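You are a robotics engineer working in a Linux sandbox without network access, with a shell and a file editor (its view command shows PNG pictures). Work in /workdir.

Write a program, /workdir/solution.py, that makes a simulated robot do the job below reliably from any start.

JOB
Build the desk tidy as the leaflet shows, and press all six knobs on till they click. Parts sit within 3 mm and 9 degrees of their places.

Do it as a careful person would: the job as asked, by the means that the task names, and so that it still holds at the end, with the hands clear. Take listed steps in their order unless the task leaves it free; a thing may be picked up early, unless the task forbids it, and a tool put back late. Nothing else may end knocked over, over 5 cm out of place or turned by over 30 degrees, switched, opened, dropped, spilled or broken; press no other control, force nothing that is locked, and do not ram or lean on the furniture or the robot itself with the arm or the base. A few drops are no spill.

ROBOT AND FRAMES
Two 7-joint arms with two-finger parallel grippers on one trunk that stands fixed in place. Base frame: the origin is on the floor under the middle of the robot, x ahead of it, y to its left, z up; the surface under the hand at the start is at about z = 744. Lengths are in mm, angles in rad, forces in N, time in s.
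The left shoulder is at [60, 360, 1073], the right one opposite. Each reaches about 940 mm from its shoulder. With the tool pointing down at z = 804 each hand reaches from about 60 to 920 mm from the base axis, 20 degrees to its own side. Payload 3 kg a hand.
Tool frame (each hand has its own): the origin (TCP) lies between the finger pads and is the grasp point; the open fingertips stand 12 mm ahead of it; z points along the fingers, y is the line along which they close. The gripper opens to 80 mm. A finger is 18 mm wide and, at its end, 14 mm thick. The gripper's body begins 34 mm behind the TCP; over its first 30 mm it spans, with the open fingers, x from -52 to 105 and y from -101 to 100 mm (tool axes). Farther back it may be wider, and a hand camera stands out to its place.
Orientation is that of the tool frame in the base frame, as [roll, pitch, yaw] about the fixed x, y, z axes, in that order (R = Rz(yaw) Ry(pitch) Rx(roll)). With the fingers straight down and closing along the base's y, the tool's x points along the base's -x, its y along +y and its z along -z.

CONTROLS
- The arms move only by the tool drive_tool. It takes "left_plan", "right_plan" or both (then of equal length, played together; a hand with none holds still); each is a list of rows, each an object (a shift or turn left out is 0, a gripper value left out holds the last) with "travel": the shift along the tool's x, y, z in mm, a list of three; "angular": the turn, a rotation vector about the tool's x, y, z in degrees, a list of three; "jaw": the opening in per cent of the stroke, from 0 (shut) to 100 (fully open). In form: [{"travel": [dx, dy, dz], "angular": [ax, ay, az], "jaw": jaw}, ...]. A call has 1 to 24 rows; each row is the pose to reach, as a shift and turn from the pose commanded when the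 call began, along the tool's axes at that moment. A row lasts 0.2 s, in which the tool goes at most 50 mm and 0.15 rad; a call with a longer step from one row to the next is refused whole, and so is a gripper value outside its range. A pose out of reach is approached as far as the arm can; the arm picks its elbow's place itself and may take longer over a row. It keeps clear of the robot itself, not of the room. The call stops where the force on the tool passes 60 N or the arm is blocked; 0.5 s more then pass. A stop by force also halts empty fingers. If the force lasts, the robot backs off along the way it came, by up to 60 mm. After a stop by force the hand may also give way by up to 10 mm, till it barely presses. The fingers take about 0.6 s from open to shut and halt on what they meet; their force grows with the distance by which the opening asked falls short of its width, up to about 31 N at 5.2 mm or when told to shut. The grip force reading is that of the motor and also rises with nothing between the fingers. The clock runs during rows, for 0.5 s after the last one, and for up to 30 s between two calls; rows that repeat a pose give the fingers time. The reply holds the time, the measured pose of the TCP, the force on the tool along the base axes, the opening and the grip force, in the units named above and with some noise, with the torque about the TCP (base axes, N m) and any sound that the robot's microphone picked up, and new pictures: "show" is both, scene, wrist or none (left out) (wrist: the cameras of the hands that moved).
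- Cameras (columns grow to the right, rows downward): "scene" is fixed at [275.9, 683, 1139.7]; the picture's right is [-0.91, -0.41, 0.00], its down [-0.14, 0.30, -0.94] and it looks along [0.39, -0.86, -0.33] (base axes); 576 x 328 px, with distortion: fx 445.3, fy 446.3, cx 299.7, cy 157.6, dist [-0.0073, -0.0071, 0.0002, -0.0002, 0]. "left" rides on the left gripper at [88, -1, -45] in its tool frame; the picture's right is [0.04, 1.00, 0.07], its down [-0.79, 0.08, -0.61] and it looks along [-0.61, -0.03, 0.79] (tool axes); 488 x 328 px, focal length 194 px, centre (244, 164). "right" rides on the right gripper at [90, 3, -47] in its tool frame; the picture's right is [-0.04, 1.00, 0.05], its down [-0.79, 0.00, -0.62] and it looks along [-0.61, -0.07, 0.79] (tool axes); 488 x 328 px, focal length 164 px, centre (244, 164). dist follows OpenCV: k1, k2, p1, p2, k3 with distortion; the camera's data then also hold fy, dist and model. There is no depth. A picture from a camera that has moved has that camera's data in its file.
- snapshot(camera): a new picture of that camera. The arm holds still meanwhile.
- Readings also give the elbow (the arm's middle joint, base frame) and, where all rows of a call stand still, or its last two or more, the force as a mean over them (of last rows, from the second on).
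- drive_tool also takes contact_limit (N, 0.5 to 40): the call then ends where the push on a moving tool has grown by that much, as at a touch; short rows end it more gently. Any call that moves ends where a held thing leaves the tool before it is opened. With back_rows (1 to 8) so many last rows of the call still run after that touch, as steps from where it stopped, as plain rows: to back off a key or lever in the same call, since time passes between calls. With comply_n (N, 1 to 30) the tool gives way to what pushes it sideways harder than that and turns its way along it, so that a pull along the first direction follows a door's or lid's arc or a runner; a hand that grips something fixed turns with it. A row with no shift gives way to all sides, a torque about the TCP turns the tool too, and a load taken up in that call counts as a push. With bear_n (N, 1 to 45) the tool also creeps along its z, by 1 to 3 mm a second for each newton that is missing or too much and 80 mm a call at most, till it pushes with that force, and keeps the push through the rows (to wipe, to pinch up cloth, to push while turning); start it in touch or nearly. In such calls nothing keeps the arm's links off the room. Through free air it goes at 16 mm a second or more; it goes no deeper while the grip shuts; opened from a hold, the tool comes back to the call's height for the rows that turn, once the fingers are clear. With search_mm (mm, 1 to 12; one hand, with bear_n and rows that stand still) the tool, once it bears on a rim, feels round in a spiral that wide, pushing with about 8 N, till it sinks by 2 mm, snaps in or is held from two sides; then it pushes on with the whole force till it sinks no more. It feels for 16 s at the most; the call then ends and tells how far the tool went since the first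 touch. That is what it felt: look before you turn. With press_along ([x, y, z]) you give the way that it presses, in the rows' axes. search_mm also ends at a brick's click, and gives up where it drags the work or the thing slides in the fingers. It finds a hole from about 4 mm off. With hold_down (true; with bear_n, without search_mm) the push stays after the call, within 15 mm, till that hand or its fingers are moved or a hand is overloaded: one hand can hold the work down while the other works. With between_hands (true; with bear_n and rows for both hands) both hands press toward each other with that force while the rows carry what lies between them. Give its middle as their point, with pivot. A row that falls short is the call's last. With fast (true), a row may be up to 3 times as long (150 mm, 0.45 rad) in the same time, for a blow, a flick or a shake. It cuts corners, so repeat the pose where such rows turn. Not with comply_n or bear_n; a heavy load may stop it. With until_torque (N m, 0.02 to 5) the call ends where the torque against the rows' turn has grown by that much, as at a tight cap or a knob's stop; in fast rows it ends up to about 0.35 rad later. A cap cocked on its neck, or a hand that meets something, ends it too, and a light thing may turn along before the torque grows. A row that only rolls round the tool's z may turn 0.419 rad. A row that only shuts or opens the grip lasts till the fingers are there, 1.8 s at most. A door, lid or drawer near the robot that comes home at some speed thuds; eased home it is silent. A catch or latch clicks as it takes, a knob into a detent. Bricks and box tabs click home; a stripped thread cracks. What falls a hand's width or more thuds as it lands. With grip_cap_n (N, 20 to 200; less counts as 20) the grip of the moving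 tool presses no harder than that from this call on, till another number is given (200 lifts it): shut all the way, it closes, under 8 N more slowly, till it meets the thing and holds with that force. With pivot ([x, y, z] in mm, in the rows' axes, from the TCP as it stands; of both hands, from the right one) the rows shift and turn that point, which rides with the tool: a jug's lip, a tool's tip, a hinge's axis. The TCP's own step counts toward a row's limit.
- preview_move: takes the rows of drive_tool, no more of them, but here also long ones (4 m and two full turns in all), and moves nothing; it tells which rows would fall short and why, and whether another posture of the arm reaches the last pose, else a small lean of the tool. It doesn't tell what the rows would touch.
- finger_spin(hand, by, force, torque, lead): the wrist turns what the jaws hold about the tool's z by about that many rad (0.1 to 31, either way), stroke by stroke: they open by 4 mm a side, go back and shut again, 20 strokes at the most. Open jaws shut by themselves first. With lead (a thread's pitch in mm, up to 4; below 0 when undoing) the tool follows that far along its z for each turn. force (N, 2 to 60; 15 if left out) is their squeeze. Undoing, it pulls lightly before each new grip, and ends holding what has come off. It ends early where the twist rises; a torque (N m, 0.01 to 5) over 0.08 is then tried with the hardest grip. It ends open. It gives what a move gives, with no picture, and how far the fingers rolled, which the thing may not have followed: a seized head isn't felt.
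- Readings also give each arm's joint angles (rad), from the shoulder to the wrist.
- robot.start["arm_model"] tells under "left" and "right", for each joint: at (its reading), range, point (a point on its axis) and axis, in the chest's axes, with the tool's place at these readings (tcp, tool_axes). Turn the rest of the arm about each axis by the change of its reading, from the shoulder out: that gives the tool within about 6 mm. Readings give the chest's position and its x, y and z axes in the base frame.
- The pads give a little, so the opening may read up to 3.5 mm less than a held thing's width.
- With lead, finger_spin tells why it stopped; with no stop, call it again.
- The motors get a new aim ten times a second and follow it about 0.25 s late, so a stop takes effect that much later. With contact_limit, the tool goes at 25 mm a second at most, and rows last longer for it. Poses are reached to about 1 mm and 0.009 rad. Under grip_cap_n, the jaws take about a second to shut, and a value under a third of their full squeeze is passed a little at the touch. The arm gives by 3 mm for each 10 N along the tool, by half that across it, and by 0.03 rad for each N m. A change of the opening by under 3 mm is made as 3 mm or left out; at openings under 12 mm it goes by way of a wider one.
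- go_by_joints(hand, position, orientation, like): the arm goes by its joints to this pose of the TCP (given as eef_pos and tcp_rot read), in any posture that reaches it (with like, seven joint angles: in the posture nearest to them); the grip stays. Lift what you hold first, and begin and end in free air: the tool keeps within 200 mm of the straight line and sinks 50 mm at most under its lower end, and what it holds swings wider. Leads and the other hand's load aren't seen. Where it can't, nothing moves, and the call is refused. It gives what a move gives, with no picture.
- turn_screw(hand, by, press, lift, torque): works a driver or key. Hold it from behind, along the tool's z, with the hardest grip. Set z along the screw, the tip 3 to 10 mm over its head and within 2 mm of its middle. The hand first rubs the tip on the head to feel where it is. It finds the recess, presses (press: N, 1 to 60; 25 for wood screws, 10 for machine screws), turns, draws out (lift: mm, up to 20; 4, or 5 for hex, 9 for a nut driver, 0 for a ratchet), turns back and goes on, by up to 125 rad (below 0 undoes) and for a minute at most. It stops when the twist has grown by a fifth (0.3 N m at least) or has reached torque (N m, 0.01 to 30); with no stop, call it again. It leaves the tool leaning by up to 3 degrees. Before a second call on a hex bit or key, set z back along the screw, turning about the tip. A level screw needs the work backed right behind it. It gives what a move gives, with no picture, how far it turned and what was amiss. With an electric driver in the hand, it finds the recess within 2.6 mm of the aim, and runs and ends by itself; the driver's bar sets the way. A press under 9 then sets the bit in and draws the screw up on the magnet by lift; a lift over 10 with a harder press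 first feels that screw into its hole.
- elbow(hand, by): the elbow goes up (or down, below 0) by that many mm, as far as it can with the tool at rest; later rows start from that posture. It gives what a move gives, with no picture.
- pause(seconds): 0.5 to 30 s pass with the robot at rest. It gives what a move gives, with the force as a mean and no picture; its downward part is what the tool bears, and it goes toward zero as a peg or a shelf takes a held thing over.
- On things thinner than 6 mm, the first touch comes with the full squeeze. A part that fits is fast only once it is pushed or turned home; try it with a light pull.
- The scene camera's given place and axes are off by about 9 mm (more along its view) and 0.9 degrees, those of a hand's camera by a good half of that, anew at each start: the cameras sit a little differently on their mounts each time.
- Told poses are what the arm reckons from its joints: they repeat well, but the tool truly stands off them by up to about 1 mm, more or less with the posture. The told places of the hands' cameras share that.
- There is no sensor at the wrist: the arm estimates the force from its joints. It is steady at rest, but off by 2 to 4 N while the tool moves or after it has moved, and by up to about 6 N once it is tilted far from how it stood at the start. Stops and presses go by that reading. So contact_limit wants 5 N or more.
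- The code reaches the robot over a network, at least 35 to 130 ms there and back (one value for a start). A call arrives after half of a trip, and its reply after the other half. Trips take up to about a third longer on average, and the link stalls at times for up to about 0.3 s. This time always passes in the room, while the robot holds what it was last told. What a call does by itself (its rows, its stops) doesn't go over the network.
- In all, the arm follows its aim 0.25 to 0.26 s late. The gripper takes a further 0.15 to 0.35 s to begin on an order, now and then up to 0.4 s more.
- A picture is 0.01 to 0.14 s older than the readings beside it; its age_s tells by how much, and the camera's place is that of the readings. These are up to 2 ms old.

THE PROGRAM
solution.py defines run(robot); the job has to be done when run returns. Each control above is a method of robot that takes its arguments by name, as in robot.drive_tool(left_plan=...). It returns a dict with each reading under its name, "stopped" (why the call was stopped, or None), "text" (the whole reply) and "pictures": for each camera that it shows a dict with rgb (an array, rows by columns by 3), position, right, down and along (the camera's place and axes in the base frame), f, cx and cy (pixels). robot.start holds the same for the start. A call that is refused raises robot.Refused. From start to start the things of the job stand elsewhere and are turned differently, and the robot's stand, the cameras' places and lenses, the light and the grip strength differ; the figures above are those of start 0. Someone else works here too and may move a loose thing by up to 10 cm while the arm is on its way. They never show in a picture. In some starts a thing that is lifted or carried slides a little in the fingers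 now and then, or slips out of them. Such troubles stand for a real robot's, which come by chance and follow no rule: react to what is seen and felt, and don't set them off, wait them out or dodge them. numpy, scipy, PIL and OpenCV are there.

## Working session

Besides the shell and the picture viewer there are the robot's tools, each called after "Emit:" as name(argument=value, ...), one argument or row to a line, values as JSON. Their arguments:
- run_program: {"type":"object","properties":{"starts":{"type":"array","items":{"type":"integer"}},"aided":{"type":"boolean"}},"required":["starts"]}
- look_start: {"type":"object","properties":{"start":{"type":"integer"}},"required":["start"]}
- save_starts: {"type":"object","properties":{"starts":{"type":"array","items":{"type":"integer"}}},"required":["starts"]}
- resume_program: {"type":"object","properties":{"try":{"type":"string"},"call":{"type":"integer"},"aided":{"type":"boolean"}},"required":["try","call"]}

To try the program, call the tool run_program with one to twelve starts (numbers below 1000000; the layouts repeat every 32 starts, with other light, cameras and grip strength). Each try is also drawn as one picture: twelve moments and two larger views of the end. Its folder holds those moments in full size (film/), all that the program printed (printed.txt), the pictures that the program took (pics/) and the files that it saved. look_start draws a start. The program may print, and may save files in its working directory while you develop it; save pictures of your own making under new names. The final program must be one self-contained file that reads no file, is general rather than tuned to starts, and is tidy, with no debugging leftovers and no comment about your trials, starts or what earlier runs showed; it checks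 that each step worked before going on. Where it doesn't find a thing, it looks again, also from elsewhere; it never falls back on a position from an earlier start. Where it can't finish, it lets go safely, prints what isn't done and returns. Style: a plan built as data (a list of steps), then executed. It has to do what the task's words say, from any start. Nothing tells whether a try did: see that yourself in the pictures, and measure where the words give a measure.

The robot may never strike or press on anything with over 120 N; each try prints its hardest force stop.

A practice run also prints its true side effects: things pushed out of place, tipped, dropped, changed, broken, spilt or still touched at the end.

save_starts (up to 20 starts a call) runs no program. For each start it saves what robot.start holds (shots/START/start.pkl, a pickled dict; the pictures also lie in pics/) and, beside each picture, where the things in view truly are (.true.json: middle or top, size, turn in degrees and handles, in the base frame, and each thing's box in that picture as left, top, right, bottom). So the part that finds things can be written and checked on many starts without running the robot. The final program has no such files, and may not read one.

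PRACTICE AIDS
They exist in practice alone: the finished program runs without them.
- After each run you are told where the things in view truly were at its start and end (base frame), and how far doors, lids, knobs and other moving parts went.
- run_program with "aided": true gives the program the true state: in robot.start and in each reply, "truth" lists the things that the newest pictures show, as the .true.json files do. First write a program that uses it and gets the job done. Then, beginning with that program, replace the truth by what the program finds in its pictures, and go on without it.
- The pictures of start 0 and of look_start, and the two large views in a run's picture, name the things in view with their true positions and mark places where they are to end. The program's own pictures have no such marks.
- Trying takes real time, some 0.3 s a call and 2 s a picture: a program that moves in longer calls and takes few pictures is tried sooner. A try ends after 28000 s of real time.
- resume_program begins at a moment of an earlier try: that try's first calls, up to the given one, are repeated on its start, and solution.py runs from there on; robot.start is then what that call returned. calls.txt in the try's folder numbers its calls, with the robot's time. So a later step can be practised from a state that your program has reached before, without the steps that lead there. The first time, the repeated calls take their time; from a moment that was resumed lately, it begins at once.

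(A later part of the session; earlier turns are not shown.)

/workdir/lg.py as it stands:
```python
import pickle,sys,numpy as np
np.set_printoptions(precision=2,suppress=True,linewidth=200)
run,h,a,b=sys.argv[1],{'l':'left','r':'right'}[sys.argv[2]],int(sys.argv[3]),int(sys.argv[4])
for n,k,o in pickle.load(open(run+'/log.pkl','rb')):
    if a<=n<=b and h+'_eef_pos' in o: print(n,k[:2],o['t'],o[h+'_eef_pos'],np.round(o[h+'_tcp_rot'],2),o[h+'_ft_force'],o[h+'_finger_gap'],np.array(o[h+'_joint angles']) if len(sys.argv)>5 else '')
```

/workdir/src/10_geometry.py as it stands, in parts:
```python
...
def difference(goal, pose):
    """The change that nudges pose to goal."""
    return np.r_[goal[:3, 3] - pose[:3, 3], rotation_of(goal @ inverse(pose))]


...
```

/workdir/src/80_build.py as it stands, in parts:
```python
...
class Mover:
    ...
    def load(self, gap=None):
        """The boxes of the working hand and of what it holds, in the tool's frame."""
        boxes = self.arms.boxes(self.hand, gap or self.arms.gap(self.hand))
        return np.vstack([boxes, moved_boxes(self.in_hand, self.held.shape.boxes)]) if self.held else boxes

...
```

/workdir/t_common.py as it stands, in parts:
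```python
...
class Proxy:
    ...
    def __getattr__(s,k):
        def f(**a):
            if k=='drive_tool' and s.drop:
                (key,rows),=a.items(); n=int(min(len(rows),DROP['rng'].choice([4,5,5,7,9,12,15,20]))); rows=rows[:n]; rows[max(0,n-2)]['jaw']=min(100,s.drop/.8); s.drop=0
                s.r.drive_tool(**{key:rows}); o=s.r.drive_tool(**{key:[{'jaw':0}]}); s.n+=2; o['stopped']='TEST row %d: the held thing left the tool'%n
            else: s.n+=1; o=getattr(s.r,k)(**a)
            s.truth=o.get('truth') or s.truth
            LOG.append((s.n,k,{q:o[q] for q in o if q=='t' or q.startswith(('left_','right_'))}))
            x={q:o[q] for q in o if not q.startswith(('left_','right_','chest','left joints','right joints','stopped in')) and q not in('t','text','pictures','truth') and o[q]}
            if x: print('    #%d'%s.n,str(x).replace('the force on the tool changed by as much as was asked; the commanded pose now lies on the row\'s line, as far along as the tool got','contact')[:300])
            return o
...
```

Emit:
run_program(
  starts=[177,178,180,181,182,183,184,185,188,204],
  aided=true,
)

```text
start 177: the program ran to its end; ended at 868 s after 541 calls; force stops 0; side effects: none; picture: runs/026_start177/film.png
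truly, at the start (base frame, mm): grooved post middle [404.0, 273.0, 777.0], turned 2.0 degrees; grooved post middle [504.0, 49.0, 787.0], turned 37.0 degrees; grooved post middle [692.0, 355.0, 787.0], turned -159.0 degrees; grooved post middle [516.0, -149.0, 777.0], turned 83.0 degrees; grooved post middle [563.0, -249.0, 787.0], turned 122.0 degrees; grooved post middle [838.0, -134.0, 777.0], turned -157.0 degrees; teal tidy panel middle [757.0, -120.0, 788.0], turned 104.0 degrees; teal tidy panel middle [701.0, -133.0, 788.0], turned 103.0 degrees; yellow tidy panel middle [504.0, 196.0, 787.0], turned 103.0 degrees; yellow tidy panel middle [589.0, -160.0, 787.0], turned 103.0 degrees; orange tidy panel middle [617.0, 223.0, 781.0], turned 103.0 degrees; purple divider middle [645.0, -147.0, 780.0], turned 103.0 degrees; pink tidy panel middle [560.0, 209.0, 774.0], turned 103.0 degrees; pink tidy panel middle [673.0, 236.0, 774.0], turned -77.0 degrees; raspberry knob middle [600.0, 331.0, 757.0], turned -8.0 degrees; raspberry knob middle [454.0, 85.0, 747.0], turned 25.0 degrees
truly, at the end (base frame, mm): grooved post middle [630.0, 107.0, 799.0], turned -166.0 degrees; grooved post middle [696.0, 122.0, 799.0], turned 13.0 degrees; grooved post middle [727.0, -9.0, 799.0], turned -166.0 degrees; grooved post middle [646.0, 41.0, 799.0], turned -75.0 degrees; grooved post middle [661.0, -25.0, 799.0], turned 101.0 degrees; grooved post middle [711.0, 57.0, 799.0], turned -80.0 degrees; teal tidy panel middle [719.0, 25.0, 797.0], turned 104.0 degrees; teal tidy panel middle [704.0, 89.0, 797.0], turned 103.0 degrees; yellow tidy panel middle [663.0, 115.0, 796.0], turned 13.0 degrees; yellow tidy panel middle [694.0, -17.0, 796.0], turned 13.0 degrees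; orange tidy panel middle [679.0, 49.0, 790.0], turned -165.0 degrees; purple divider middle [686.0, 16.0, 780.0], turned 103.0 degrees; pink tidy panel middle [638.0, 74.0, 782.0], turned 104.0 degrees; pink tidy panel middle [654.0, 8.0, 782.0], turned -77.0 degrees; raspberry knob middle [696.0, 122.0, 845.0], turned -32.0 degrees; raspberry knob middle [646.0, 41.0, 845.0], turned 14.0 degrees

start 178: the program ran to its end; ended at 1061 s after 634 calls; force stops 0; side effects: none; picture: runs/026_start178/film.png
truly, at the start (base frame, mm): grooved post middle [428.0, -191.0, 787.0], turned -157.0 degrees; grooved post middle [364.0, -79.0, 777.0], turned 112.0 degrees; grooved post middle [713.0, 54.0, 777.0], turned -150.0 degrees; grooved post middle [367.0, -455.0, 787.0], turned 168.0 degrees; grooved post middle [521.0, -565.0, 749.0], turned -5.0 degrees; grooved post middle [586.0, -479.0, 787.0], turned 5.0 degrees; teal tidy panel middle [451.0, 16.0, 788.0], turned -98.0 degrees; teal tidy panel middle [517.0, -366.0, 788.0], turned -97.0 degrees; yellow tidy panel middle [567.0, 0.0, 787.0], turned -98.0 degrees; yellow tidy panel middle [575.0, -374.0, 787.0], turned 82.0 degrees; orange tidy panel middle [625.0, -7.0, 781.0], turned -98.0 degrees; purple divider middle [509.0, 8.0, 780.0], turned -98.0 degrees; pink tidy panel middle [401.0, -351.0, 774.0], turned 82.0 degrees; pink tidy panel middle [459.0, -358.0, 774.0], turned 82.0 degrees; raspberry knob middle [468.0, 118.0, 757.0], turned -145.0 degrees; raspberry knob middle [537.0, 122.0, 757.0], turned -102.0 degrees
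truly, at the end (base frame, mm): grooved post middle [596.0, -190.0, 799.0], turned -8.0 degrees; grooved post middle [528.0, -180.0, 799.0], turned -98.0 degrees; grooved post middle [605.0, -122.0, 799.0], turned 172.0 degrees; grooved post middle [538.0, -113.0, 799.0], turned -100.0 degrees; grooved post middle [519.0, -248.0, 799.0], turned -8.0 degrees; grooved post middle [587.0, -257.0, 799.0], turned -8.0 degrees; teal tidy panel middle [601.0, -156.0, 797.0], turned -98.0 degrees; teal tidy panel middle [592.0, -223.0, 797.0], turned -97.0 degrees; yellow tidy panel middle [571.0, -118.0, 796.0], turned -8.0 degrees; yellow tidy panel middle [554.0, -253.0, 796.0], turned -7.0 degrees; orange tidy panel middle [563.0, -185.0, 790.0], turned -8.0 degrees; purple divider middle [558.0, -218.0, 780.0], turned -98.0 degrees; pink tidy panel middle [532.0, -147.0, 782.0], turned 82.0 degrees; pink tidy panel middle [523.0, -214.0, 782.0], turned 82.0 degrees; raspberry knob middle [587.0, -257.0, 846.0], turned -62.0 degrees; raspberry knob middle [605.0, -122.0, 846.0], turned 158.0 degrees

start 180: the program ran to its end; ended at 990 s after 601 calls; force stops 0; side effects: none; picture: runs/026_start180/film.png
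truly, at the start (base frame, mm): grooved post middle [418.0, 176.0, 796.0], turned -6.0 degrees; grooved post middle [476.0, 291.0, 796.0], turned -15.0 degrees; grooved post middle [601.0, 373.0, 785.0], turned -131.0 degrees; grooved post middle [501.0, -343.0, 785.0], turned 126.0 degrees; grooved post middle [494.0, -249.0, 796.0], turned -129.0 degrees; grooved post middle [650.0, -354.0, 757.0], turned -2.0 degrees; teal tidy panel middle [630.0, 216.0, 797.0], turned 97.0 degrees; teal tidy panel middle [676.0, -152.0, 797.0], turned -83.0 degrees; yellow tidy panel middle [514.0, 201.0, 796.0], turned 97.0 degrees; yellow tidy panel middle [618.0, -159.0, 796.0], turned -83.0 degrees; orange tidy panel middle [502.0, -174.0, 790.0], turned 97.0 degrees; purple divider middle [572.0, 208.0, 789.0], turned -83.0 degrees; pink tidy panel middle [560.0, -166.0, 782.0], turned -83.0 degrees; pink tidy panel middle [456.0, 194.0, 782.0], turned 97.0 degrees; raspberry knob middle [437.0, 63.0, 765.0], turned -1.0 degrees; raspberry knob middle [458.0, -21.0, 765.0], turned 122.0 degrees
truly, at the end (base frame, mm): grooved post middle [647.0, 32.0, 807.0], turned -83.0 degrees; grooved post middle [656.0, -36.0, 807.0], turned -83.0 degrees; grooved post middle [639.0, 99.0, 807.0], turned -173.0 degrees; grooved post middle [571.0, 91.0, 807.0], turned 97.0 degrees; grooved post middle [580.0, 23.0, 807.0], turned 97.0 degrees; grooved post middle [588.0, -45.0, 807.0], turned -173.0 degrees; teal tidy panel middle [651.0, -2.0, 806.0], turned 97.0 degrees; teal tidy panel middle [642.0, 65.0, 806.0], turned -83.0 degrees; yellow tidy panel middle [605.0, 94.0, 805.0], turned 7.0 degrees; yellow tidy panel middle [622.0, -41.0, 805.0], turned 7.0 degrees;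 orange tidy panel middle [613.0, 27.0, 799.0], turned -173.0 degrees; purple divider middle [618.0, -7.0, 789.0], turned -83.0 degrees; pink tidy panel middle [584.0, -11.0, 791.0], turned -83.0 degrees; pink tidy panel middle [575.0, 56.0, 791.0], turned 97.0 degrees; raspberry knob middle [639.0, 99.0, 855.0], turned 11.0 degrees; raspberry knob middle [648.0, 31.0, 855.0], turned 42.0 degrees

start 181: the program ran to its end; ended at 851 s after 533 calls; force stops 0; side effects: none; picture: runs/026_start181/film.png
truly, at the start (base frame, mm): grooved post middle [749.0, 175.0, 783.0], turned -96.0 degrees; grooved post middle [683.0, 205.0, 783.0], turned -127.0 degrees; grooved post middle [810.0, -45.0, 783.0], turned -72.0 degrees; grooved post middle [583.0, -436.0, 773.0], turned -21.0 degrees; grooved post middle [569.0, -399.0, 783.0], turned 173.0 degrees; grooved post middle [799.0, -416.0, 773.0], turned 79.0 degrees; teal tidy panel middle [775.0, 77.0, 784.0], turned 85.0 degrees; teal tidy panel middle [686.0, -286.0, 784.0], turned 85.0 degrees; yellow tidy panel middle [659.0, 87.0, 783.0], turned 85.0 degrees; yellow tidy panel middle [744.0, -291.0, 783.0], turned 85.0 degrees; orange tidy panel middle [628.0, -281.0, 777.0], turned 85.0 degrees; purple divider middle [601.0, 92.0, 776.0], turned -95.0 degrees; pink tidy panel middle [717.0, 82.0, 770.0], turned -95.0 degrees; pink tidy panel middle [570.0, -276.0, 770.0], turned 85.0 degrees; raspberry knob middle [569.0, 252.0, 742.0], turned -8.0 degrees; raspberry knob middle [611.0, -12.0, 753.0], turned -159.0 degrees
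truly, at the end (base frame, mm): grooved post middle [760.0, -38.0, 795.0], turned -4.0 degrees; grooved post middle [687.0, -100.0, 795.0], turned -95.0 degrees; grooved post middle [755.0, -106.0, 795.0], turned -97.0 degrees; grooved post middle [693.0, -32.0, 795.0], turned -6.0 degrees; grooved post middle [682.0, -168.0, 795.0], turned 176.0 degrees; grooved post middle [749.0, -173.0, 795.0], turned -7.0 degrees; teal tidy panel middle [752.0, -139.0, 793.0], turned 86.0 degrees; teal tidy panel middle [758.0, -71.0, 793.0], turned 86.0 degrees; yellow tidy panel middle [726.0, -35.0, 792.0], turned -5.0 degrees; yellow tidy panel middle [715.0, -170.0, 792.0], turned -4.0 degrees; orange tidy panel middle [720.0, -103.0, 786.0], turned -5.0 degrees; purple divider middle [719.0, -136.0, 776.0], turned -95.0 degrees; pink tidy panel middle [684.0, -133.0, 778.0], turned -94.0 degrees; pink tidy panel middle [690.0, -66.0, 778.0], turned 85.0 degrees; raspberry knob middle [693.0, -32.0, 842.0], turned 0.0 degrees; raspberry knob middle [761.0, -38.0, 842.0], turned -125.0 degrees

start 182: the program ran to its end; ended at 907 s after 568 calls; force stops 0; side effects: none; picture: runs/026_start182/film.png
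truly, at the start (base frame, mm): grooved post middle [552.0, -21.0, 789.0], turned 146.0 degrees; grooved post middle [630.0, 303.0, 789.0], turned -132.0 degrees; grooved post middle [796.0, 180.0, 779.0], turned 49.0 degrees; grooved post middle [663.0, -374.0, 751.0], turned -88.0 degrees; grooved post middle [499.0, -163.0, 789.0], turned -68.0 degrees; grooved post middle [706.0, -341.0, 779.0], turned 13.0 degrees; teal tidy panel middle [723.0, -177.0, 790.0], turned 90.0 degrees; teal tidy panel middle [665.0, -177.0, 790.0], turned 90.0 degrees; yellow tidy panel middle [609.0, 192.0, 789.0], turned 90.0 degrees; yellow tidy panel middle [551.0, 192.0, 789.0], turned 90.0 degrees; orange tidy panel middle [667.0, 192.0, 783.0], turned 90.0 degrees; purple divider middle [607.0, -177.0, 782.0], turned 90.0 degrees; pink tidy panel middle [549.0, -176.0, 775.0], turned 90.0 degrees; pink tidy panel middle [726.0, 191.0, 775.0], turned 90.0 degrees; raspberry knob middle [483.0, 298.0, 748.0], turned -56.0 degrees; raspberry knob middle [680.0, 132.0, 758.0], turned -140.0 degrees
truly, at the end (base frame, mm): grooved post middle [721.0, 75.0, 800.0], turned -180.0 degrees; grooved post middle [719.0, -61.0, 800.0], turned -91.0 degrees; grooved post middle [720.0, 7.0, 800.0], turned -3.0 degrees; grooved post middle [652.0, 76.0, 800.0], turned 2.0 degrees; grooved post middle [652.0, 7.0, 800.0], turned -90.0 degrees; grooved post middle [651.0, -61.0, 800.0], turned 0.0 degrees; teal tidy panel middle [720.0, -27.0, 799.0], turned 90.0 degrees; teal tidy panel middle [721.0, 42.0, 799.0], turned 90.0 degrees; yellow tidy panel middle [685.0, -60.0, 798.0], turned 0.0 degrees; yellow tidy panel middle [687.0, 75.0, 798.0], turned -1.0 degrees; orange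 tidy panel middle [686.0, 8.0, 792.0], turned -180.0 degrees; purple divider middle [686.0, -27.0, 782.0], turned 90.0 degrees; pink tidy panel middle [653.0, 42.0, 784.0], turned 90.0 degrees; pink tidy panel middle [652.0, -27.0, 784.0], turned 89.0 degrees; raspberry knob middle [653.0, 75.0, 848.0], turned -142.0 degrees; raspberry knob middle [720.0, 7.0, 848.0], turned -74.0 degrees

start 183: the program ran to its end; ended at 845 s after 526 calls; force stops 0; side effects: none; picture: runs/026_start183/film.png
truly, at the start (base frame, mm): grooved post middle [449.0, 96.0, 792.0], turned -178.0 degrees; grooved post middle [549.0, 166.0, 782.0], turned -174.0 degrees; grooved post middle [713.0, 7.0, 782.0], turned 177.0 degrees; grooved post middle [385.0, -144.0, 792.0], turned 33.0 degrees; grooved post middle [509.0, -538.0, 782.0], turned 116.0 degrees; grooved post middle [647.0, -269.0, 782.0], turned 169.0 degrees; teal tidy panel middle [436.0, -345.0, 793.0], turned 76.0 degrees; teal tidy panel middle [526.0, 7.0, 793.0], turned -104.0 degrees; yellow tidy panel middle [581.0, -7.0, 792.0], turned 76.0 degrees; yellow tidy panel middle [492.0, -360.0, 792.0], turned -104.0 degrees; orange tidy panel middle [547.0, -374.0, 786.0], turned 76.0 degrees; purple divider middle [381.0, -331.0, 785.0], turned 76.0 degrees; pink tidy panel middle [637.0, -21.0, 779.0], turned 76.0 degrees; pink tidy panel middle [470.0, 21.0, 779.0], turned 76.0 degrees; raspberry knob middle [446.0, -238.0, 762.0], turned 9.0 degrees; raspberry knob middle [315.0, -320.0, 752.0], turned -18.0 degrees
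truly, at the end (base frame, mm): grooved post middle [506.0, -244.0, 803.0], turned -14.0 degrees; grooved post middle [540.0, -115.0, 803.0], turned 166.0 degrees; grooved post middle [605.0, -131.0, 803.0], turned 164.0 degrees; grooved post middle [571.0, -261.0, 803.0], turned 75.0 degrees; grooved post middle [523.0, -180.0, 803.0], turned 166.0 degrees; grooved post middle [588.0, -196.0, 803.0], turned -14.0 degrees; teal tidy panel middle [596.0, -164.0, 802.0], turned 76.0 degrees; teal tidy panel middle [580.0, -228.0, 802.0], turned -104.0 degrees; yellow tidy panel middle [538.0, -253.0, 801.0], turned -14.0 degrees; yellow tidy panel middle [572.0, -123.0, 801.0], turned -15.0 degrees; orange tidy panel middle [556.0, -188.0, 795.0], turned -14.0 degrees; purple divider middle [547.0, -221.0, 785.0], turned 76.0 degrees; pink tidy panel middle [515.0, -212.0, 787.0], turned 75.0 degrees; pink tidy panel middle [531.0, -147.0, 787.0], turned 76.0 degrees; raspberry knob middle [588.0, -197.0, 850.0], turned -37.0 degrees; raspberry knob middle [523.0, -180.0, 850.0], turned -101.0 degrees

start 184: the program ran to its end; ended at 917 s after 568 calls; force stops 0; side effects: none; picture: runs/026_start184/film.png
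truly, at the start (base frame, mm): grooved post middle [532.0, 245.0, 790.0], turned -91.0 degrees; grooved post middle [607.0, 287.0, 780.0], turned -118.0 degrees; grooved post middle [829.0, 126.0, 780.0], turned -52.0 degrees; grooved post middle [622.0, -393.0, 780.0], turned -63.0 degrees; grooved post middle [571.0, -193.0, 790.0], turned 177.0 degrees; grooved post middle [808.0, -170.0, 790.0], turned 95.0 degrees; teal tidy panel middle [757.0, 130.0, 791.0], turned 92.0 degrees; teal tidy panel middle [642.0, 126.0, 791.0], turned 92.0 degrees; yellow tidy panel middle [700.0, 128.0, 790.0], turned 92.0 degrees; yellow tidy panel middle [585.0, 124.0, 790.0], turned -88.0 degrees; orange tidy panel middle [655.0, -238.0, 784.0], turned 92.0 degrees; purple divider middle [597.0, -240.0, 783.0], turned 92.0 degrees; pink tidy panel middle [770.0, -234.0, 777.0], turned 92.0 degrees; pink tidy panel middle [712.0, -236.0, 777.0], turned -88.0 degrees; raspberry knob middle [608.0, 13.0, 760.0], turned 116.0 degrees; raspberry knob middle [525.0, -96.0, 750.0], turned 74.0 degrees
truly, at the end (base frame, mm): grooved post middle [690.0, 14.0, 801.0], turned -178.0 degrees; grooved post middle [695.0, -121.0, 801.0], turned 0.0 degrees; grooved post middle [757.0, 16.0, 801.0], turned 2.0 degrees; grooved post middle [692.0, -53.0, 801.0], turned -88.0 degrees; grooved post middle [761.0, -118.0, 801.0], turned 91.0 degrees; grooved post middle [759.0, -51.0, 801.0], turned 92.0 degrees; teal tidy panel middle [760.0, -84.0, 800.0], turned 92.0 degrees; teal tidy panel middle [758.0, -17.0, 800.0], turned 91.0 degrees; yellow tidy panel middle [728.0, -120.0, 799.0], turned 3.0 degrees; yellow tidy panel middle [723.0, 15.0, 799.0], turned 1.0 degrees; orange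 tidy panel middle [725.0, -53.0, 793.0], turned 2.0 degrees; purple divider middle [727.0, -86.0, 783.0], turned 92.0 degrees; pink tidy panel middle [694.0, -88.0, 785.0], turned 92.0 degrees; pink tidy panel middle [691.0, -20.0, 785.0], turned -88.0 degrees; raspberry knob middle [759.0, -51.0, 848.0], turned 109.0 degrees; raspberry knob middle [757.0, 16.0, 848.0], turned -15.0 degrees

start 185: the program ran to its end; ended at 844 s after 531 calls; force stops 0; side effects: none; picture: runs/026_start185/film.png
truly, at the start (base frame, mm): grooved post middle [500.0, 153.0, 785.0], turned 120.0 degrees; grooved post middle [668.0, 225.0, 785.0], turned 169.0 degrees; grooved post middle [824.0, 16.0, 785.0], turned -34.0 degrees; grooved post middle [562.0, -454.0, 785.0], turned 20.0 degrees; grooved post middle [628.0, -410.0, 795.0], turned -167.0 degrees; grooved post middle [788.0, -210.0, 795.0], turned 29.0 degrees; teal tidy panel middle [745.0, -293.0, 796.0], turned -91.0 degrees; teal tidy panel middle [694.0, 70.0, 796.0], turned -91.0 degrees; yellow tidy panel middle [637.0, 70.0, 795.0], turned 89.0 degrees; yellow tidy panel middle [751.0, 69.0, 795.0], turned -91.0 degrees; orange tidy panel middle [580.0, 71.0, 790.0], turned -91.0 degrees; purple divider middle [574.0, -290.0, 789.0], turned -91.0 degrees; pink tidy panel middle [631.0, -291.0, 782.0], turned -91.0 degrees; pink tidy panel middle [688.0, -292.0, 782.0], turned 89.0 degrees; raspberry knob middle [549.0, -3.0, 765.0], turned -170.0 degrees; raspberry knob middle [541.0, -315.0, 765.0], turned -49.0 degrees
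truly, at the end (base frame, mm): grooved post middle [676.0, -176.0, 807.0], turned 90.0 degrees; grooved post middle [677.0, -109.0, 807.0], turned 180.0 degrees; grooved post middle [744.0, -43.0, 807.0], turned -91.0 degrees; grooved post middle [678.0, -42.0, 807.0], turned 88.0 degrees; grooved post middle [743.0, -177.0, 807.0], turned 179.0 degrees; grooved post middle [744.0, -110.0, 807.0], turned -91.0 degrees; teal tidy panel middle [743.0, -143.0, 805.0], turned -91.0 degrees; teal tidy panel middle [744.0, -77.0, 805.0], turned -91.0 degrees; yellow tidy panel middle [711.0, -42.0, 804.0], turned -1.0 degrees; yellow tidy panel middle [710.0, -176.0, 804.0], turned -1.0 degrees; orange tidy panel middle [709.0, -109.0, 798.0], turned 179.0 degrees; purple divider middle [710.0, -143.0, 789.0], turned -91.0 degrees; pink tidy panel middle [677.0, -76.0, 791.0], turned -91.0 degrees; pink tidy panel middle [676.0, -143.0, 791.0], turned 89.0 degrees; raspberry knob middle [745.0, -44.0, 853.0], turned 164.0 degrees; raspberry knob middle [742.0, -177.0, 853.0], turned 88.0 degrees

start 188: the program ran to its end; ended at 842 s after 515 calls; force stops 0; side effects: none; picture: runs/026_start188/film.png
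truly, at the start (base frame, mm): grooved post middle [486.0, 118.0, 781.0], turned 159.0 degrees; grooved post middle [467.0, 229.0, 781.0], turned 138.0 degrees; grooved post middle [707.0, 289.0, 781.0], turned -49.0 degrees; grooved post middle [600.0, -67.0, 781.0], turned -43.0 degrees; grooved post middle [753.0, -306.0, 771.0], turned -156.0 degrees; grooved post middle [766.0, -157.0, 781.0], turned 125.0 degrees; teal tidy panel middle [505.0, 212.0, 783.0], turned -83.0 degrees; teal tidy panel middle [621.0, 227.0, 783.0], turned -83.0 degrees; yellow tidy panel middle [551.0, -158.0, 782.0], turned -83.0 degrees; yellow tidy panel middle [609.0, -151.0, 782.0], turned -83.0 degrees; orange tidy panel middle [668.0, -143.0, 776.0], turned -83.0 degrees; purple divider middle [726.0, -136.0, 775.0], turned -83.0 degrees; pink tidy panel middle [680.0, 234.0, 768.0], turned 97.0 degrees; pink tidy panel middle [563.0, 219.0, 768.0], turned 97.0 degrees; raspberry knob middle [439.0, 186.0, 740.0], turned -62.0 degrees; raspberry knob middle [504.0, 292.0, 751.0], turned -162.0 degrees
truly, at the end (base frame, mm): grooved post middle [631.0, 40.0, 793.0], turned 97.0 degrees; grooved post middle [639.0, -28.0, 793.0], turned 97.0 degrees; grooved post middle [707.0, -20.0, 793.0], turned -83.0 degrees; grooved post middle [690.0, 117.0, 793.0], turned 97.0 degrees; grooved post middle [622.0, 108.0, 793.0], turned -173.0 degrees; grooved post middle [699.0, 49.0, 793.0], turned 97.0 degrees; teal tidy panel middle [694.0, 83.0, 791.0], turned -83.0 degrees; teal tidy panel middle [703.0, 15.0, 791.0], turned -83.0 degrees; yellow tidy panel middle [656.0, 113.0, 790.0], turned 7.0 degrees; yellow tidy panel middle [674.0, -24.0, 790.0], turned 7.0 degrees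; orange tidy panel middle [665.0, 44.0, 785.0], turned -173.0 degrees; pink tidy panel middle [635.0, 6.0, 777.0], turned 96.0 degrees; pink tidy panel middle [627.0, 75.0, 777.0], turned 97.0 degrees; raspberry knob middle [631.0, 40.0, 841.0], turned -148.0 degrees; raspberry knob middle [707.0, -20.0, 841.0], turned 162.0 degrees; raspberry knob middle [699.0, 48.0, 841.0], turned -140.0 degrees

start 204: the program ran to its end; ended at 3392 s after 1326 calls; force stops 0; side effects: none; picture: runs/026_start204/film.png
truly, at the start (base frame, mm): grooved post middle [546.0, 30.0, 780.0], turned -120.0 degrees; grooved post middle [576.0, 312.0, 741.0], turned 123.0 degrees; grooved post middle [856.0, -43.0, 741.0], turned -88.0 degrees; grooved post middle [529.0, -40.0, 780.0], turned -89.0 degrees; grooved post middle [579.0, -399.0, 780.0], turned 161.0 degrees; grooved post middle [902.0, -333.0, 741.0], turned 0.0 degrees; teal tidy panel middle [749.0, 128.0, 781.0], turned 94.0 degrees; teal tidy panel middle [775.0, -248.0, 781.0], turned 94.0 degrees; yellow tidy panel middle [571.0, 116.0, 780.0], turned -86.0 degrees; yellow tidy panel middle [597.0, -260.0, 780.0], turned -86.0 degrees; orange tidy panel middle [631.0, 120.0, 774.0], turned -86.0 degrees; purple divider middle [715.0, -252.0, 773.0], turned -86.0 degrees; pink tidy panel middle [656.0, -256.0, 766.0], turned 94.0 degrees; pink tidy panel middle [690.0, 124.0, 766.0], turned 94.0 degrees; raspberry knob middle [542.0, 82.0, 749.0], turned 61.0 degrees; raspberry knob middle [607.0, -187.0, 749.0], turned 105.0 degrees
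truly, at the end (base frame, mm): grooved post middle [761.0, 59.0, 755.0], turned 141.0 degrees; grooved post middle [576.0, 312.0, 741.0], turned 123.0 degrees; grooved post middle [548.0, 201.0, 752.0], turned 134.0 degrees; grooved post middle [529.0, -34.0, 780.0], turned -89.0 degrees; grooved post middle [581.0, -392.0, 780.0], turned 161.0 degrees; grooved post middle [765.0, -48.0, 795.0], turned 88.0 degrees; teal tidy panel middle [748.0, 136.0, 781.0], turned 94.0 degrees; teal tidy panel middle [775.0, -240.0, 781.0], turned 94.0 degrees; yellow tidy panel middle [573.0, 125.0, 780.0], turned -86.0 degrees; yellow tidy panel middle [597.0, -253.0, 780.0], turned -86.0 degrees; orange tidy panel middle [629.0, 127.0, 774.0], turned -86.0 degrees; purple divider middle [716.0, -244.0, 773.0], turned -86.0 degrees; pink tidy panel middle [656.0, -249.0, 766.0], turned 94.0 degrees; pink tidy panel middle [689.0, 131.0, 766.0], turned 94.0 degrees; raspberry knob middle [541.0, 89.0, 749.0], turned 61.0 degrees; raspberry knob middle [607.0, -181.0, 749.0], turned 105.0 degrees
```

```bash
cd /workdir; python br.py 10 900 | grep -v '^19 knob#[0-9]*: [LR][0-9]*([-0-9>]*) ALL DONE'; grep -c "ALL DONE" runs/026*/printed.txt | tr '\n' ' '; grep -v steer runs/026_start204/printed.txt | cut -c1-170 | head -50
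```

```text
== runs/026_start177
5 post#182: R2(0>0) !it has slid in the fingers! insp0.80(-6,-0,2) on x x
== runs/026_start178
4 post#172: R6(-40>50) x x x x x x x !it does not go in! insp0.90(2,2,-2) on SLIP5 <230 post@[-55,-71,11]z[-.6,.8,]y> R7(-39>50) SLIP13 <252 post@[-65,-128,20]z[.4,.9,-.2]y.08> R8(-26>50)
12 pink#442: L6(0>0) !it has slid in the fingers! insp0.93(-4,-1,-1) on
== runs/026_start180
15 knob#418: R3(0>0) POP PRESS
16 knob#459: L3(-15>-15) PRESS
17 knob#504: R3(0>0) POP PRESS
== runs/026_start181
13 pink#344: L11(0>0)S R5(0>0) !it has slid in the fingers! insp0.99(0,-0,0) on
== runs/026_start182
4 post#152: R2(0>0) x x x x
5 post#193: R9(-40>50) x x !it jams on its way down! insp0.87(0,-1,-0) aside R2(0>0)
== runs/026_start183
== runs/026_start184
16 knob#440: R3(-14>-14) PRESS
18 knob#510: R2(0>0) POP PRESS
== runs/026_start185
1 post#94: R8(19>19) x x x
10 purple#292: R5(0>0) !it has slid in the fingers! insp0.92(-0,5,1) on
== runs/026_start188
== runs/026_start204
0 post#68: rake <75 post@[185,5,1]z[1,,]y> rake <98 post@[185,10,1]z[1,.1,]y> rake <123 post@[185,-13,1]z[1,-,-]y> R20(10>10)S !it has slid in the fingers! insp0.82(-1,1,7) aside R26(-20>-20)S SLIP3 <176 post@[42,270,11]z[1,,-]y> L14(0>0)S L6(-50>40)
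1 post#240: R2(-10>-9) SLIP4 <251 MISSING['yellow'] post@[-110,120,19]z[.6,.8,.2]y.12> L11(19>-60) !cannot be reached: the fingers met something! <272 post@[-110,121,19]z[.6,.8,.2]y.12,yellow@[-88,192,34]z[.1,,1]y.09> L16(-10>0)S L8(-50>39) !it jams on its way down! insp0.87(1,-0,1) on !it jams on its way down! insp0.88(1,-1,1) on !it jams on its way down! insp0.87(1,-0,1) on !it jams on its way down! insp0.90(1,-0,1) on !it jams on its way down! insp0.90(1,-0,1) on !it jams on its way down! insp0.89(1,-1,1) on !it jams on its way down! insp0.86(1,-0,1) on !it jams on its way down! insp0.90(1,-0,1) on SLIP1 <458 post@[83,116,20]z[.2,1,.2]y.11> L21(-12>0)S L8(-50>39) !it jams on its way down! insp0.91(0,-1,1) on !it jams on its way down! insp0.92(1,-0,1) on !is not on its seat! <619 post@[97,111,14]z[.7,.7,-]y.42> L18(0>0)S !cannot be reache ... he fingers met something! IMPASSE it failed too often FAILED
runs/026_start177/printed.txt:1 runs/026_start178/printed.txt:1 runs/026_start180/printed.txt:1 runs/026_start181/printed.txt:1 runs/026_start182/printed.txt:1 runs/026_start183/printed.txt:1 runs/026_start184/printed.txt:1 runs/026_start185/printed.txt:1 runs/026_start188/printed.txt:1 runs/026_start204/printed.txt:0 scale 0.9908742766887263 kit [672.34 -65.15 741.26] {}
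STEP 0 back middle post call 68
 RAKE post@[186, 10, 1] z[1.0, 0.0, 0.0] y0.0 ('right', '[169, 10, 26] lean20 hd11', array([-10.,  49.,  -0.]))
    #73 {'stopped': "stopped in row 8 (right hand): contact"}
    #75 {'stopped': 'stopped in row 2 (right hand): the arm was blocked (hand on something outside); the commanded pose is now the measured one', 'stops so far': 1}
back middle post: the post part had to be drawn into the open
    #76 {'stops so far': 1}
    #77 {'stops so far': 1}
    #78 {'stops so far': 1}
    #79 {'stops so far': 1}
    #80 {'stops so far': 1}
    #81 {'stops so far': 1}
  #82 kit 0.96 0.96/149 [0.73 2.23 0.13]
    #83 {'stops so far': 1}
    #85 {'stops so far': 1}
    #87 {'stops so far': 1}
    #89 {'stops so far': 1}
 searched #75-90 missing [] ['post@[185, 5, 1] z[1.0, 0.0, 0.0] y0.0'] [(0.0, 0.12), (0.0, 0.0), (0.0, 0.34), (0.0, 0.15), (0.0, 0.85)]
 RAKE post@[185, 5, 1] z[1.0, 0.0, 0.0] y0.0 ('right', '[169, 5, 26] lean20 hd10', array([-10.,  49.,  -0.]))
    #91 {'stops so far': 1}
    #92 {'stops so far': 1}
    #93 {'stops so far': 1}
    #95 {'stops so far': 1}
    #96 {'stops so far': 1}
    #97 {'stops so far': 1}
    #98 {'stops so far': 1}
back middle post: the post part had to be drawn into the open
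    #99 {'stops so far': 1}
    #100 {'stops so far': 1}
    #101 {'stops so far': 1}
    #102 {'stops so far': 1}
    #103 {'stops so far': 1}
    #104 {'stops so far': 1}
  #105 kit 0.95 0.95/153 [0.38 1.62 0.08]
    #106 {'stops so far': 1}
    #108 {'stops so far': 1}
    #110 {'stops so far': 1}
    #112 {'stops so far': 1}
 searched #98-113 missing [] ['post@[185, 10, 1] z[1.0, 0.1, 0.0] y0.0'] [(0.0, 0.0), (0.0, 0.33), (0.0, 0.11), (0.0, 0.2), (0.0, 0.87)]
 RAKE post@[185, 10, 1] z[1.0, 0.1, 0.0] y0.0 ('right', '[169, 9, 26] lean20 hd-4', array([ -2., -25.,   0.]))
    #114 {'stops so far': 1}
    #115 {'stops so far': 1}
    #116 {'stops so far': 1}
    #117 {'stops so far': 1}
    #118 {'stops so far': 1}
    #120 {'stops so far': 1}
    #121 {'stops so far': 1}
    #122 {'stops so far': 1}
    #123 {'stops so far': 1}
back middle post: the post part had to be drawn into the open
```

```bash
cd /workdir && sed -i "s/and q not in('t','text','pictures','truth')/and q not in('t','text','pictures','truth','stops so far')/" t_common.py; sed -n '/STEP 0/,/#330/p' runs/026_start204/printed.txt | grep -v "{'stops so far': [0-9]*}" | sed "s/, 'stops so far': 1//" | cut -c1-150 | tail -52
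```

```text
back left post: the post part is not on its seat
 searched #619-701 missing [] ['post@[97, 111, 14] z[0.7, 0.7, -0.0] y0.42'] [(0.0, 0.13), (0.0, 0.0), (0.0, 0.16), (0.0, 0.18), (0.0, 0.17)]
 pick left 18.2 [97, 111, 28] lean0 hd47 -> [42, 270, 25] lean0 hd-90 STOPOVER t=1553
  #705 refit post 0.79/154 [0.21 0.   0.02 0.06]
  #707 refit post 0.88/139 [-0.   -0.27 -0.01 -0.03]
    #708 {'stopped': "stopped in row 3 (left hand): contact"}
back left post: the post part cannot be reached: the fingers met something
 searched #708-788 missing [] ['post@[97, 112, 14] z[0.7, 0.7, -0.0] y0.41'] [(0.0, 0.12), (0.0, 0.12), (0.0, 0.6), (0.0, 0.17), (0.0, 0.0)]
 pick left 18.2 [97, 112, 28] lean0 hd47 -> [42, 270, 25] lean0 hd-90 STOPOVER t=1808
  #792 refit post 0.85/152 [ 0.33 -0.16  0.01 -0.34]
  #794 refit post 0.83/138 [ 0.17  0.01 -0.02  0.31]
    #795 {'stopped': "stopped in row 3 (left hand): contact"}
back left post: the post part cannot be reached: the fingers met something
 searched #795-877 missing [] ['post@[97, 112, 14] z[0.7, 0.7, -0.0] y0.42'] [(0.0, 0.29), (0.0, 0.69), (0.0, 0.21), (0.0, 0.16), (0.0, 0.43)]
 pick left 18.0 [97, 112, 28] lean0 hd47 -> [42, 270, 25] lean0 hd-90 STOPOVER t=2069
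  #881 refit post 0.72/153 [ 0.15 -0.21  0.02 -0.02]
  #883 refit post 0.86/139 [ 0.23 -0.03 -0.02  0.04]
    #884 {'stopped': "stopped in row 3 (left hand): contact"}
back left post: the post part cannot be reached: the fingers met something
 searched #884-964 missing [] ['post@[97, 112, 14] z[0.7, 0.7, 0.0] y0.41'] [(0.0, 0.2), (0.0, 0.11), (0.0, 0.6), (0.0, 0.1), (0.0, 0.1)]
 pick left 18.3 [97, 112, 28] lean0 hd47 -> [42, 270, 25] lean0 hd-90 STOPOVER t=2325
  #968 refit post 0.85/152 [ 0.26 -0.09  0.01 -0.2 ]
  #970 refit post 0.86/140 [ 0.09 -0.08 -0.02  0.17]
    #971 {'stopped': "stopped in row 4 (left hand): contact"}
back left post: the post part cannot be reached: the fingers met something
 searched #971-1051 missing [] ['post@[97, 112, 14] z[0.7, 0.7, -0.0] y0.41'] [(0.0, 0.15), (0.0, 0.11), (0.0, 0.13), (0.0, 0.17), (0.0, 0.0)]
 pick left 18.2 [97, 112, 28] lean0 hd47 -> [42, 270, 25] lean0 hd-90 STOPOVER t=2576
  #1055 refit post 0.84/154 [ 0.26 -0.13  0.01 -0.09]
  #1057 refit post 0.89/139 [ 0.3  -0.05 -0.03 -0.03]
    #1058 {'stopped': "stopped in row 3 (left hand): contact"}
back left post: the post part cannot be reached: the fingers met something
 searched #1058-1142 missing [] ['post@[97, 112, 14] z[0.7, 0.7, 0.0] y0.41'] [(0.0, 0.2), (0.0, 0.26), (0.0, 0.16), (0.0, 0.15), (0.0, 0.15)]
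 pick left 18.4 [97, 112, 28] lean0 hd47 -> [42, 270, 25] lean0 hd-90 STOPOVER t=2833
  #1148 refit post 0.75/153 [ 0.39  0.07  0.02 -0.03]
  #1150 refit post 0.84/140 [ 0.04 -0.23 -0.03  0.  ]
    #1151 {'stopped': "stopped in row 4 (left hand): contact"}
back left post: the post part cannot be reached: the fingers met something
 searched #1151-1231 missing [] ['post@[97, 112, 14] z[0.7, 0.7, 0.0] y0.41'] [(0.0, 0.13), (0.0, 0.26), (0.0, 0.16), (0.0, 0.19), (0.0, 0.11)]
 pick left 18.3 [97, 112, 28] lean0 hd47 -> [42, 270, 25] lean0 hd-90 STOPOVER t=3088
  #1235 refit post 0.87/151 [ 0.29 -0.07  0.02 -0.23]
  #1237 refit post 0.90/136 [ 0.16 -0.07 -0.03  0.11]
    #1238 {'stopped': "stopped in row 4 (left hand): contact"}
back left post: the post part cannot be reached: the fingers met something
 searched #1238-1318 missing [] ['post@[97, 112, 14] z[0.7, 0.7, 0.0] y0.41'] [(0.0, 0.11), (0.0, 0.16), (0.0, 0.31), (0.0, 0.36), (0.0, 0.11)]
 pick left 18.4 [97, 112, 28] lean0 hd47 -> [42, 270, 25] lean0 hd-90 STOPOVER t=3342
  #1322 refit post 0.81/154 [ 0.34  0.05  0.02 -0.14]
  #1324 refit post 0.87/136 [ 0.1  -0.17 -0.04  0.05]
    #1325 {'stopped': "stopped in row 4 (left hand): contact"}
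back left post: the post part cannot be reached: the fingers met something
IMPASSE it failed too often
FAILED
                                                                                                                                                      
```

View /workdir/runs/026_start204/film.png

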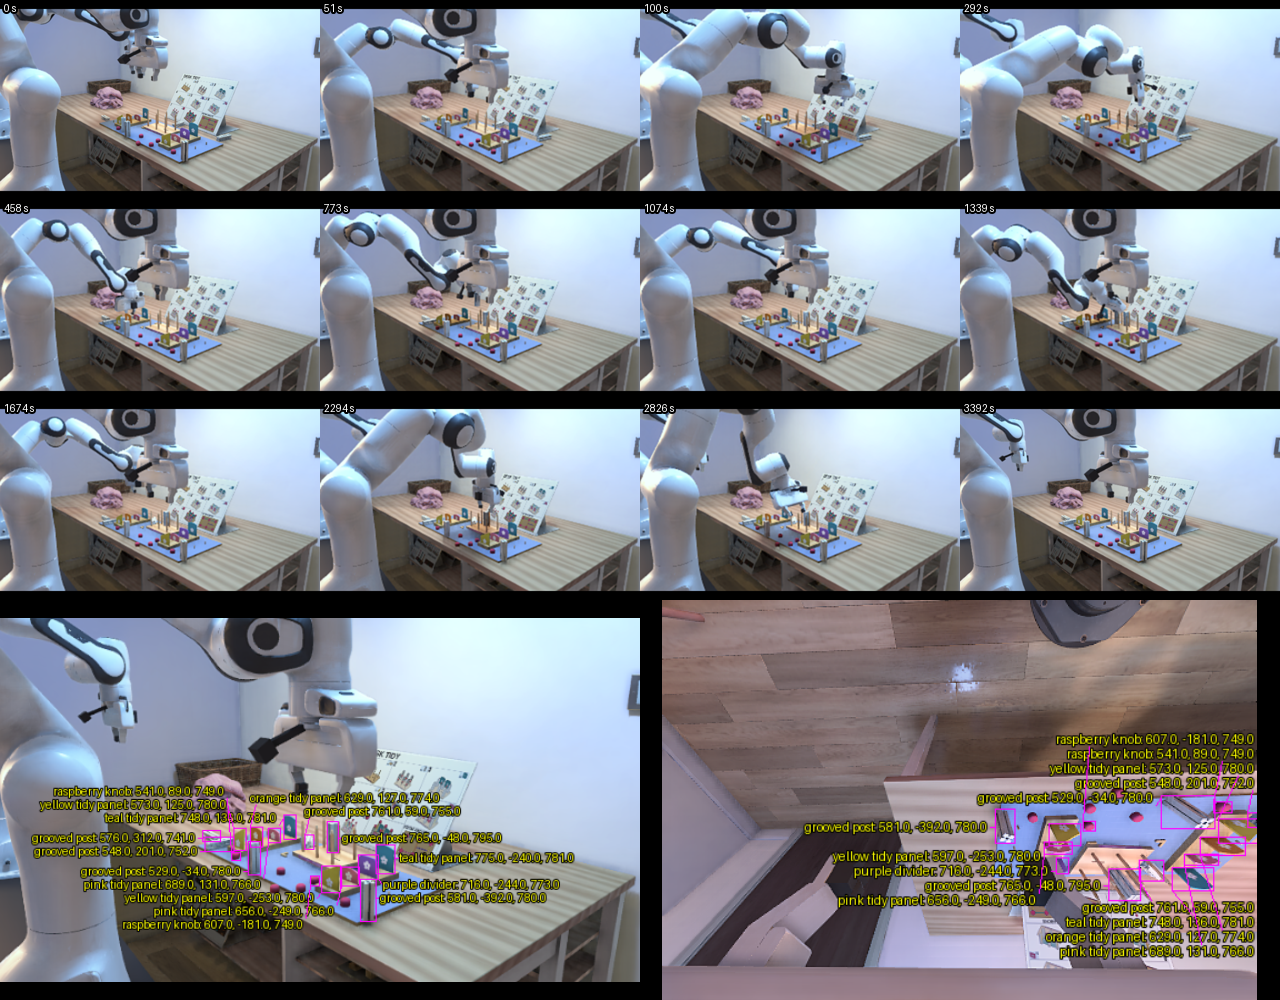

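```bash
cd /workdir && python lg.py 026_start204 r 71 77 j | cut -c1-200; python lg.py 026_start204 r 95 99 | cut -c1-200; python lg.py 026_start204 r 120 124 | cut -c1-200; python lg.py 025_start172 r 140 144 | cut -c1-200; python - <<'E'
from dev import *
for f in sorted(glob.glob('runs/026_start204/state_*'),key=lambda f:int(f[:-4].split('_')[-1]))[:10]:
    d=pickle.load(open(f,'rb')); x=difference(inverse(d['kit'])@d['base'],np.eye(4)); print(f[18:],d['kit'][:3,3],x[:3],np.degrees(x[3:]))
E
```

```text
state_0_68.pkl [672.34 -65.15 741.26] [ 0.01  0.06 -0.  ] [-0.    0.    0.01]
state_0_90.pkl [672.82 -60.99 741.26] [ 0.01  0.06 -0.  ] [-0.    0.    0.01]
state_0_113.pkl [672.66 -57.6  741.27] [ 0.01  0.06 -0.  ] [-0.    0.    0.01]
state_0_136.pkl [671.84 -57.36 741.27] [ 0.01  0.06 -0.  ] [-0.    0.    0.01]
state_0_193.pkl [672.26 -57.31 741.27] [ 0.01  0.06 -0.  ] [-0.    0.    0.01]
state_1_240.pkl [672.78 -57.09 741.27] [ 1.17  0.94 -0.  ] [-0.    0.   -0.03]
state_1_266.pkl [671.68 -57.83 741.27] [ 1.17  0.94 -0.  ] [-0.    0.   -0.03]
state_1_284.pkl [671.94 -57.85 741.27] [ 1.17  0.94 -0.  ] [-0.    0.   -0.03]
state_1_540.pkl [672.   -57.47 741.27] [ 1.26 -1.11 -0.  ] [-0.    0.   -0.19]
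state_1_701.pkl [671.94 -57.41 741.27] [ 0.79 -1.5  -0.  ] [-0.    0.   -0.17]Traceback (most recent call last):
  File "/workdir/lg.py", line 4, in <module>
    for n,k,o in pickle.load(open(run+'/log.pkl','rb')):
                             ~~~~^^^^^^^^^^^^^^^^^^^^^
FileNotFoundError: [Errno 2] No such file or directory: '026_start204/log.pkl'
Traceback (most recent call last):
  File "/workdir/lg.py", line 4, in <module>
    for n,k,o in pickle.load(open(run+'/log.pkl','rb')):
                             ~~~~^^^^^^^^^^^^^^^^^^^^^
FileNotFoundError: [Errno 2] No such file or directory: '026_start204/log.pkl'
Traceback (most recent call last):
  File "/workdir/lg.py", line 4, in <module>
    for n,k,o in pickle.load(open(run+'/log.pkl','rb')):
                             ~~~~^^^^^^^^^^^^^^^^^^^^^
FileNotFoundError: [Errno 2] No such file or directory: '026_start204/log.pkl'
Traceback (most recent call last):
  File "/workdir/lg.py", line 4, in <module>
    for n,k,o in pickle.load(open(run+'/log.pkl','rb')):
                             ~~~~^^^^^^^^^^^^^^^^^^^^^
FileNotFoundError: [Errno 2] No such file or directory: '025_start172/log.pkl'
```

```bash
cd /workdir && R=runs/026_start204; (python lg.py $R r 71 76; python lg.py $R r 95 98; python lg.py $R r 120 123; python lg.py runs/025_start172 r 140 144) | cut -c1-160; cat m25.py | head -20; grep -n "kit 0\|refit seat" $R/printed.txt | head -12; python - <<'E'
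import pickle,numpy as np
for n,v,parts,T in pickle.load(open('/workdir/runs/026_start204/views.pkl','rb')):
    if n in range(225,260):
        print(n,[(t['centre'],t['tilt']) for t in T if 'post' in t['name'] and abs(t['centre'][0]-760)<20])
E
```

```text
72 dr 142.7 [838.7, -43.6, 790.7] [ 3.14  0.35 -2.88] [-1.1, -1.1, 1.1] 0.0 
73 dr 145.1 [839.0, -44.5, 765.7] [ 3.13  0.35 -2.88] [-0.1, -2.2, 2.1] 0.0 
74 dr 148.5 [829.6, -1.3, 781.7] [ 3.12  0.35 -2.86] [4.2, -12.2, 9.5] 0.0 
75 dr 149.3 [830.1, -1.9, 782.7] [ 3.11  0.35 -2.85] [-3.4, -2.5, 2.9] 0.0 
76 dr 154.8 [370.4, -489.6, 1040.2] [-3.14  0.    3.13] [0.7, 0.1, 1.3] 0.0 
95 dr 207.3 [839.3, -44.3, 790.6] [-3.14  0.35 -2.88] [0.1, -0.1, 2.2] 0.0 
96 dr 209.5 [840.7, -44.0, 765.6] [-3.14  0.35 -2.88] [-2.5, -0.1, 8.5] 0.0 
97 dr 212.9 [830.3, -2.0, 779.6] [ 3.13  0.35 -2.87] [-1.1, -8.9, 6.4] 0.0 
98 dr 214.1 [826.1, 3.5, 798.7] [ 3.14  0.35 -2.88] [-1.4, -0.6, 1.8] 0.0 
120 dr 276.5 [837.3, -36.1, 790.3] [-3.14  0.35  3.14] [-1.0, 1.0, 0.8] 0.0 
121 dr 278.7 [839.4, -36.2, 765.7] [-3.14  0.36  3.14] [-1.7, 0.2, 8.5] 0.0 
122 dr 280.9 [838.7, -60.5, 765.5] [-3.14  0.36 -3.14] [-2.2, 2.4, 7.2] 0.0 
123 dr 282.1 [837.9, -61.3, 786.4] [-3.14  0.35 -3.14] [-1.0, 0.8, 1.1] 0.0 
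140 dr 293.6 [829.1, -27.1, 790.5] [ 3.14  0.35 -3.14] [0.3, -1.9, -1.1] 0.0 
141 dr 296.0 [829.6, -26.9, 766.5] [ 3.14  0.35 -3.14] [-1.2, -0.1, 0.7] 0.0 
142 dr 298.1 [830.5, -50.5, 766.2] [ 3.14  0.35 -3.14] [-0.7, 1.8, 6.2] 0.0 
143 dr 299.3 [829.4, -52.1, 786.6] [-3.14  0.35 -3.14] [1.1, -1.6, -0.2] 0.0 
144 dr 300.4 [830.3, -50.3, 788.3] [-3.14  0.35 -3.14] [0.9, -1.5, -1.0] 0.0 
from dev import *
# overlay of whole scene in views: run calls
def views_of(run):
    W=pickle.load(open(run+'/views.pkl','rb'))
    sts=sorted((int(f[:-4].split('_')[-1]),f) for f in glob.glob(run+'/state_*'))
    for n,p,parts,T in W:
        f=[f for c,f in sts if c<n]
        yield n,p,parts,T,(f[-1] if f else sts[0][1])
if __name__=='__main__':
    O=[]
    for a in sys.argv[1:]:
        run,calls=a.split(':'); calls=list(map(int,calls.split(',')))
        for n,p,parts,T,f in views_of('runs/'+run):
            if n in calls:
                S=state(f); v=unpack(p); S.parts=[Thing(k,S.shapes[k],q) for k,q,b,h in parts]
                O.append(draw(v,[S.mat,S.base]+S.parts,k=2,others=S.others()))
    grid(O,2)
13:  #82 kit 0.96 0.96/149 [0.73 2.23 0.13]
34:  #105 kit 0.95 0.95/153 [0.38 1.62 0.08]
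174:  #240 refit seat 0.84/93 [ 1.    0.08  1.41 -1.08]
205:  #271 kit 0.76 0.76/55 [ 0.26 -0.01 -0.02]
227:  #294 kit 0.75 0.75/143 [-0.    0.39 -0.01]
228 [([756.0, -51.0, 891.0], 0)]
240 [([758.0, -49.0, 795.0], 2)]
245 [([758.0, -49.0, 795.0], 2)]
247 [([758.0, -49.0, 795.0], 2)]
258 [([758.0, -49.0, 795.0], 2)]
```

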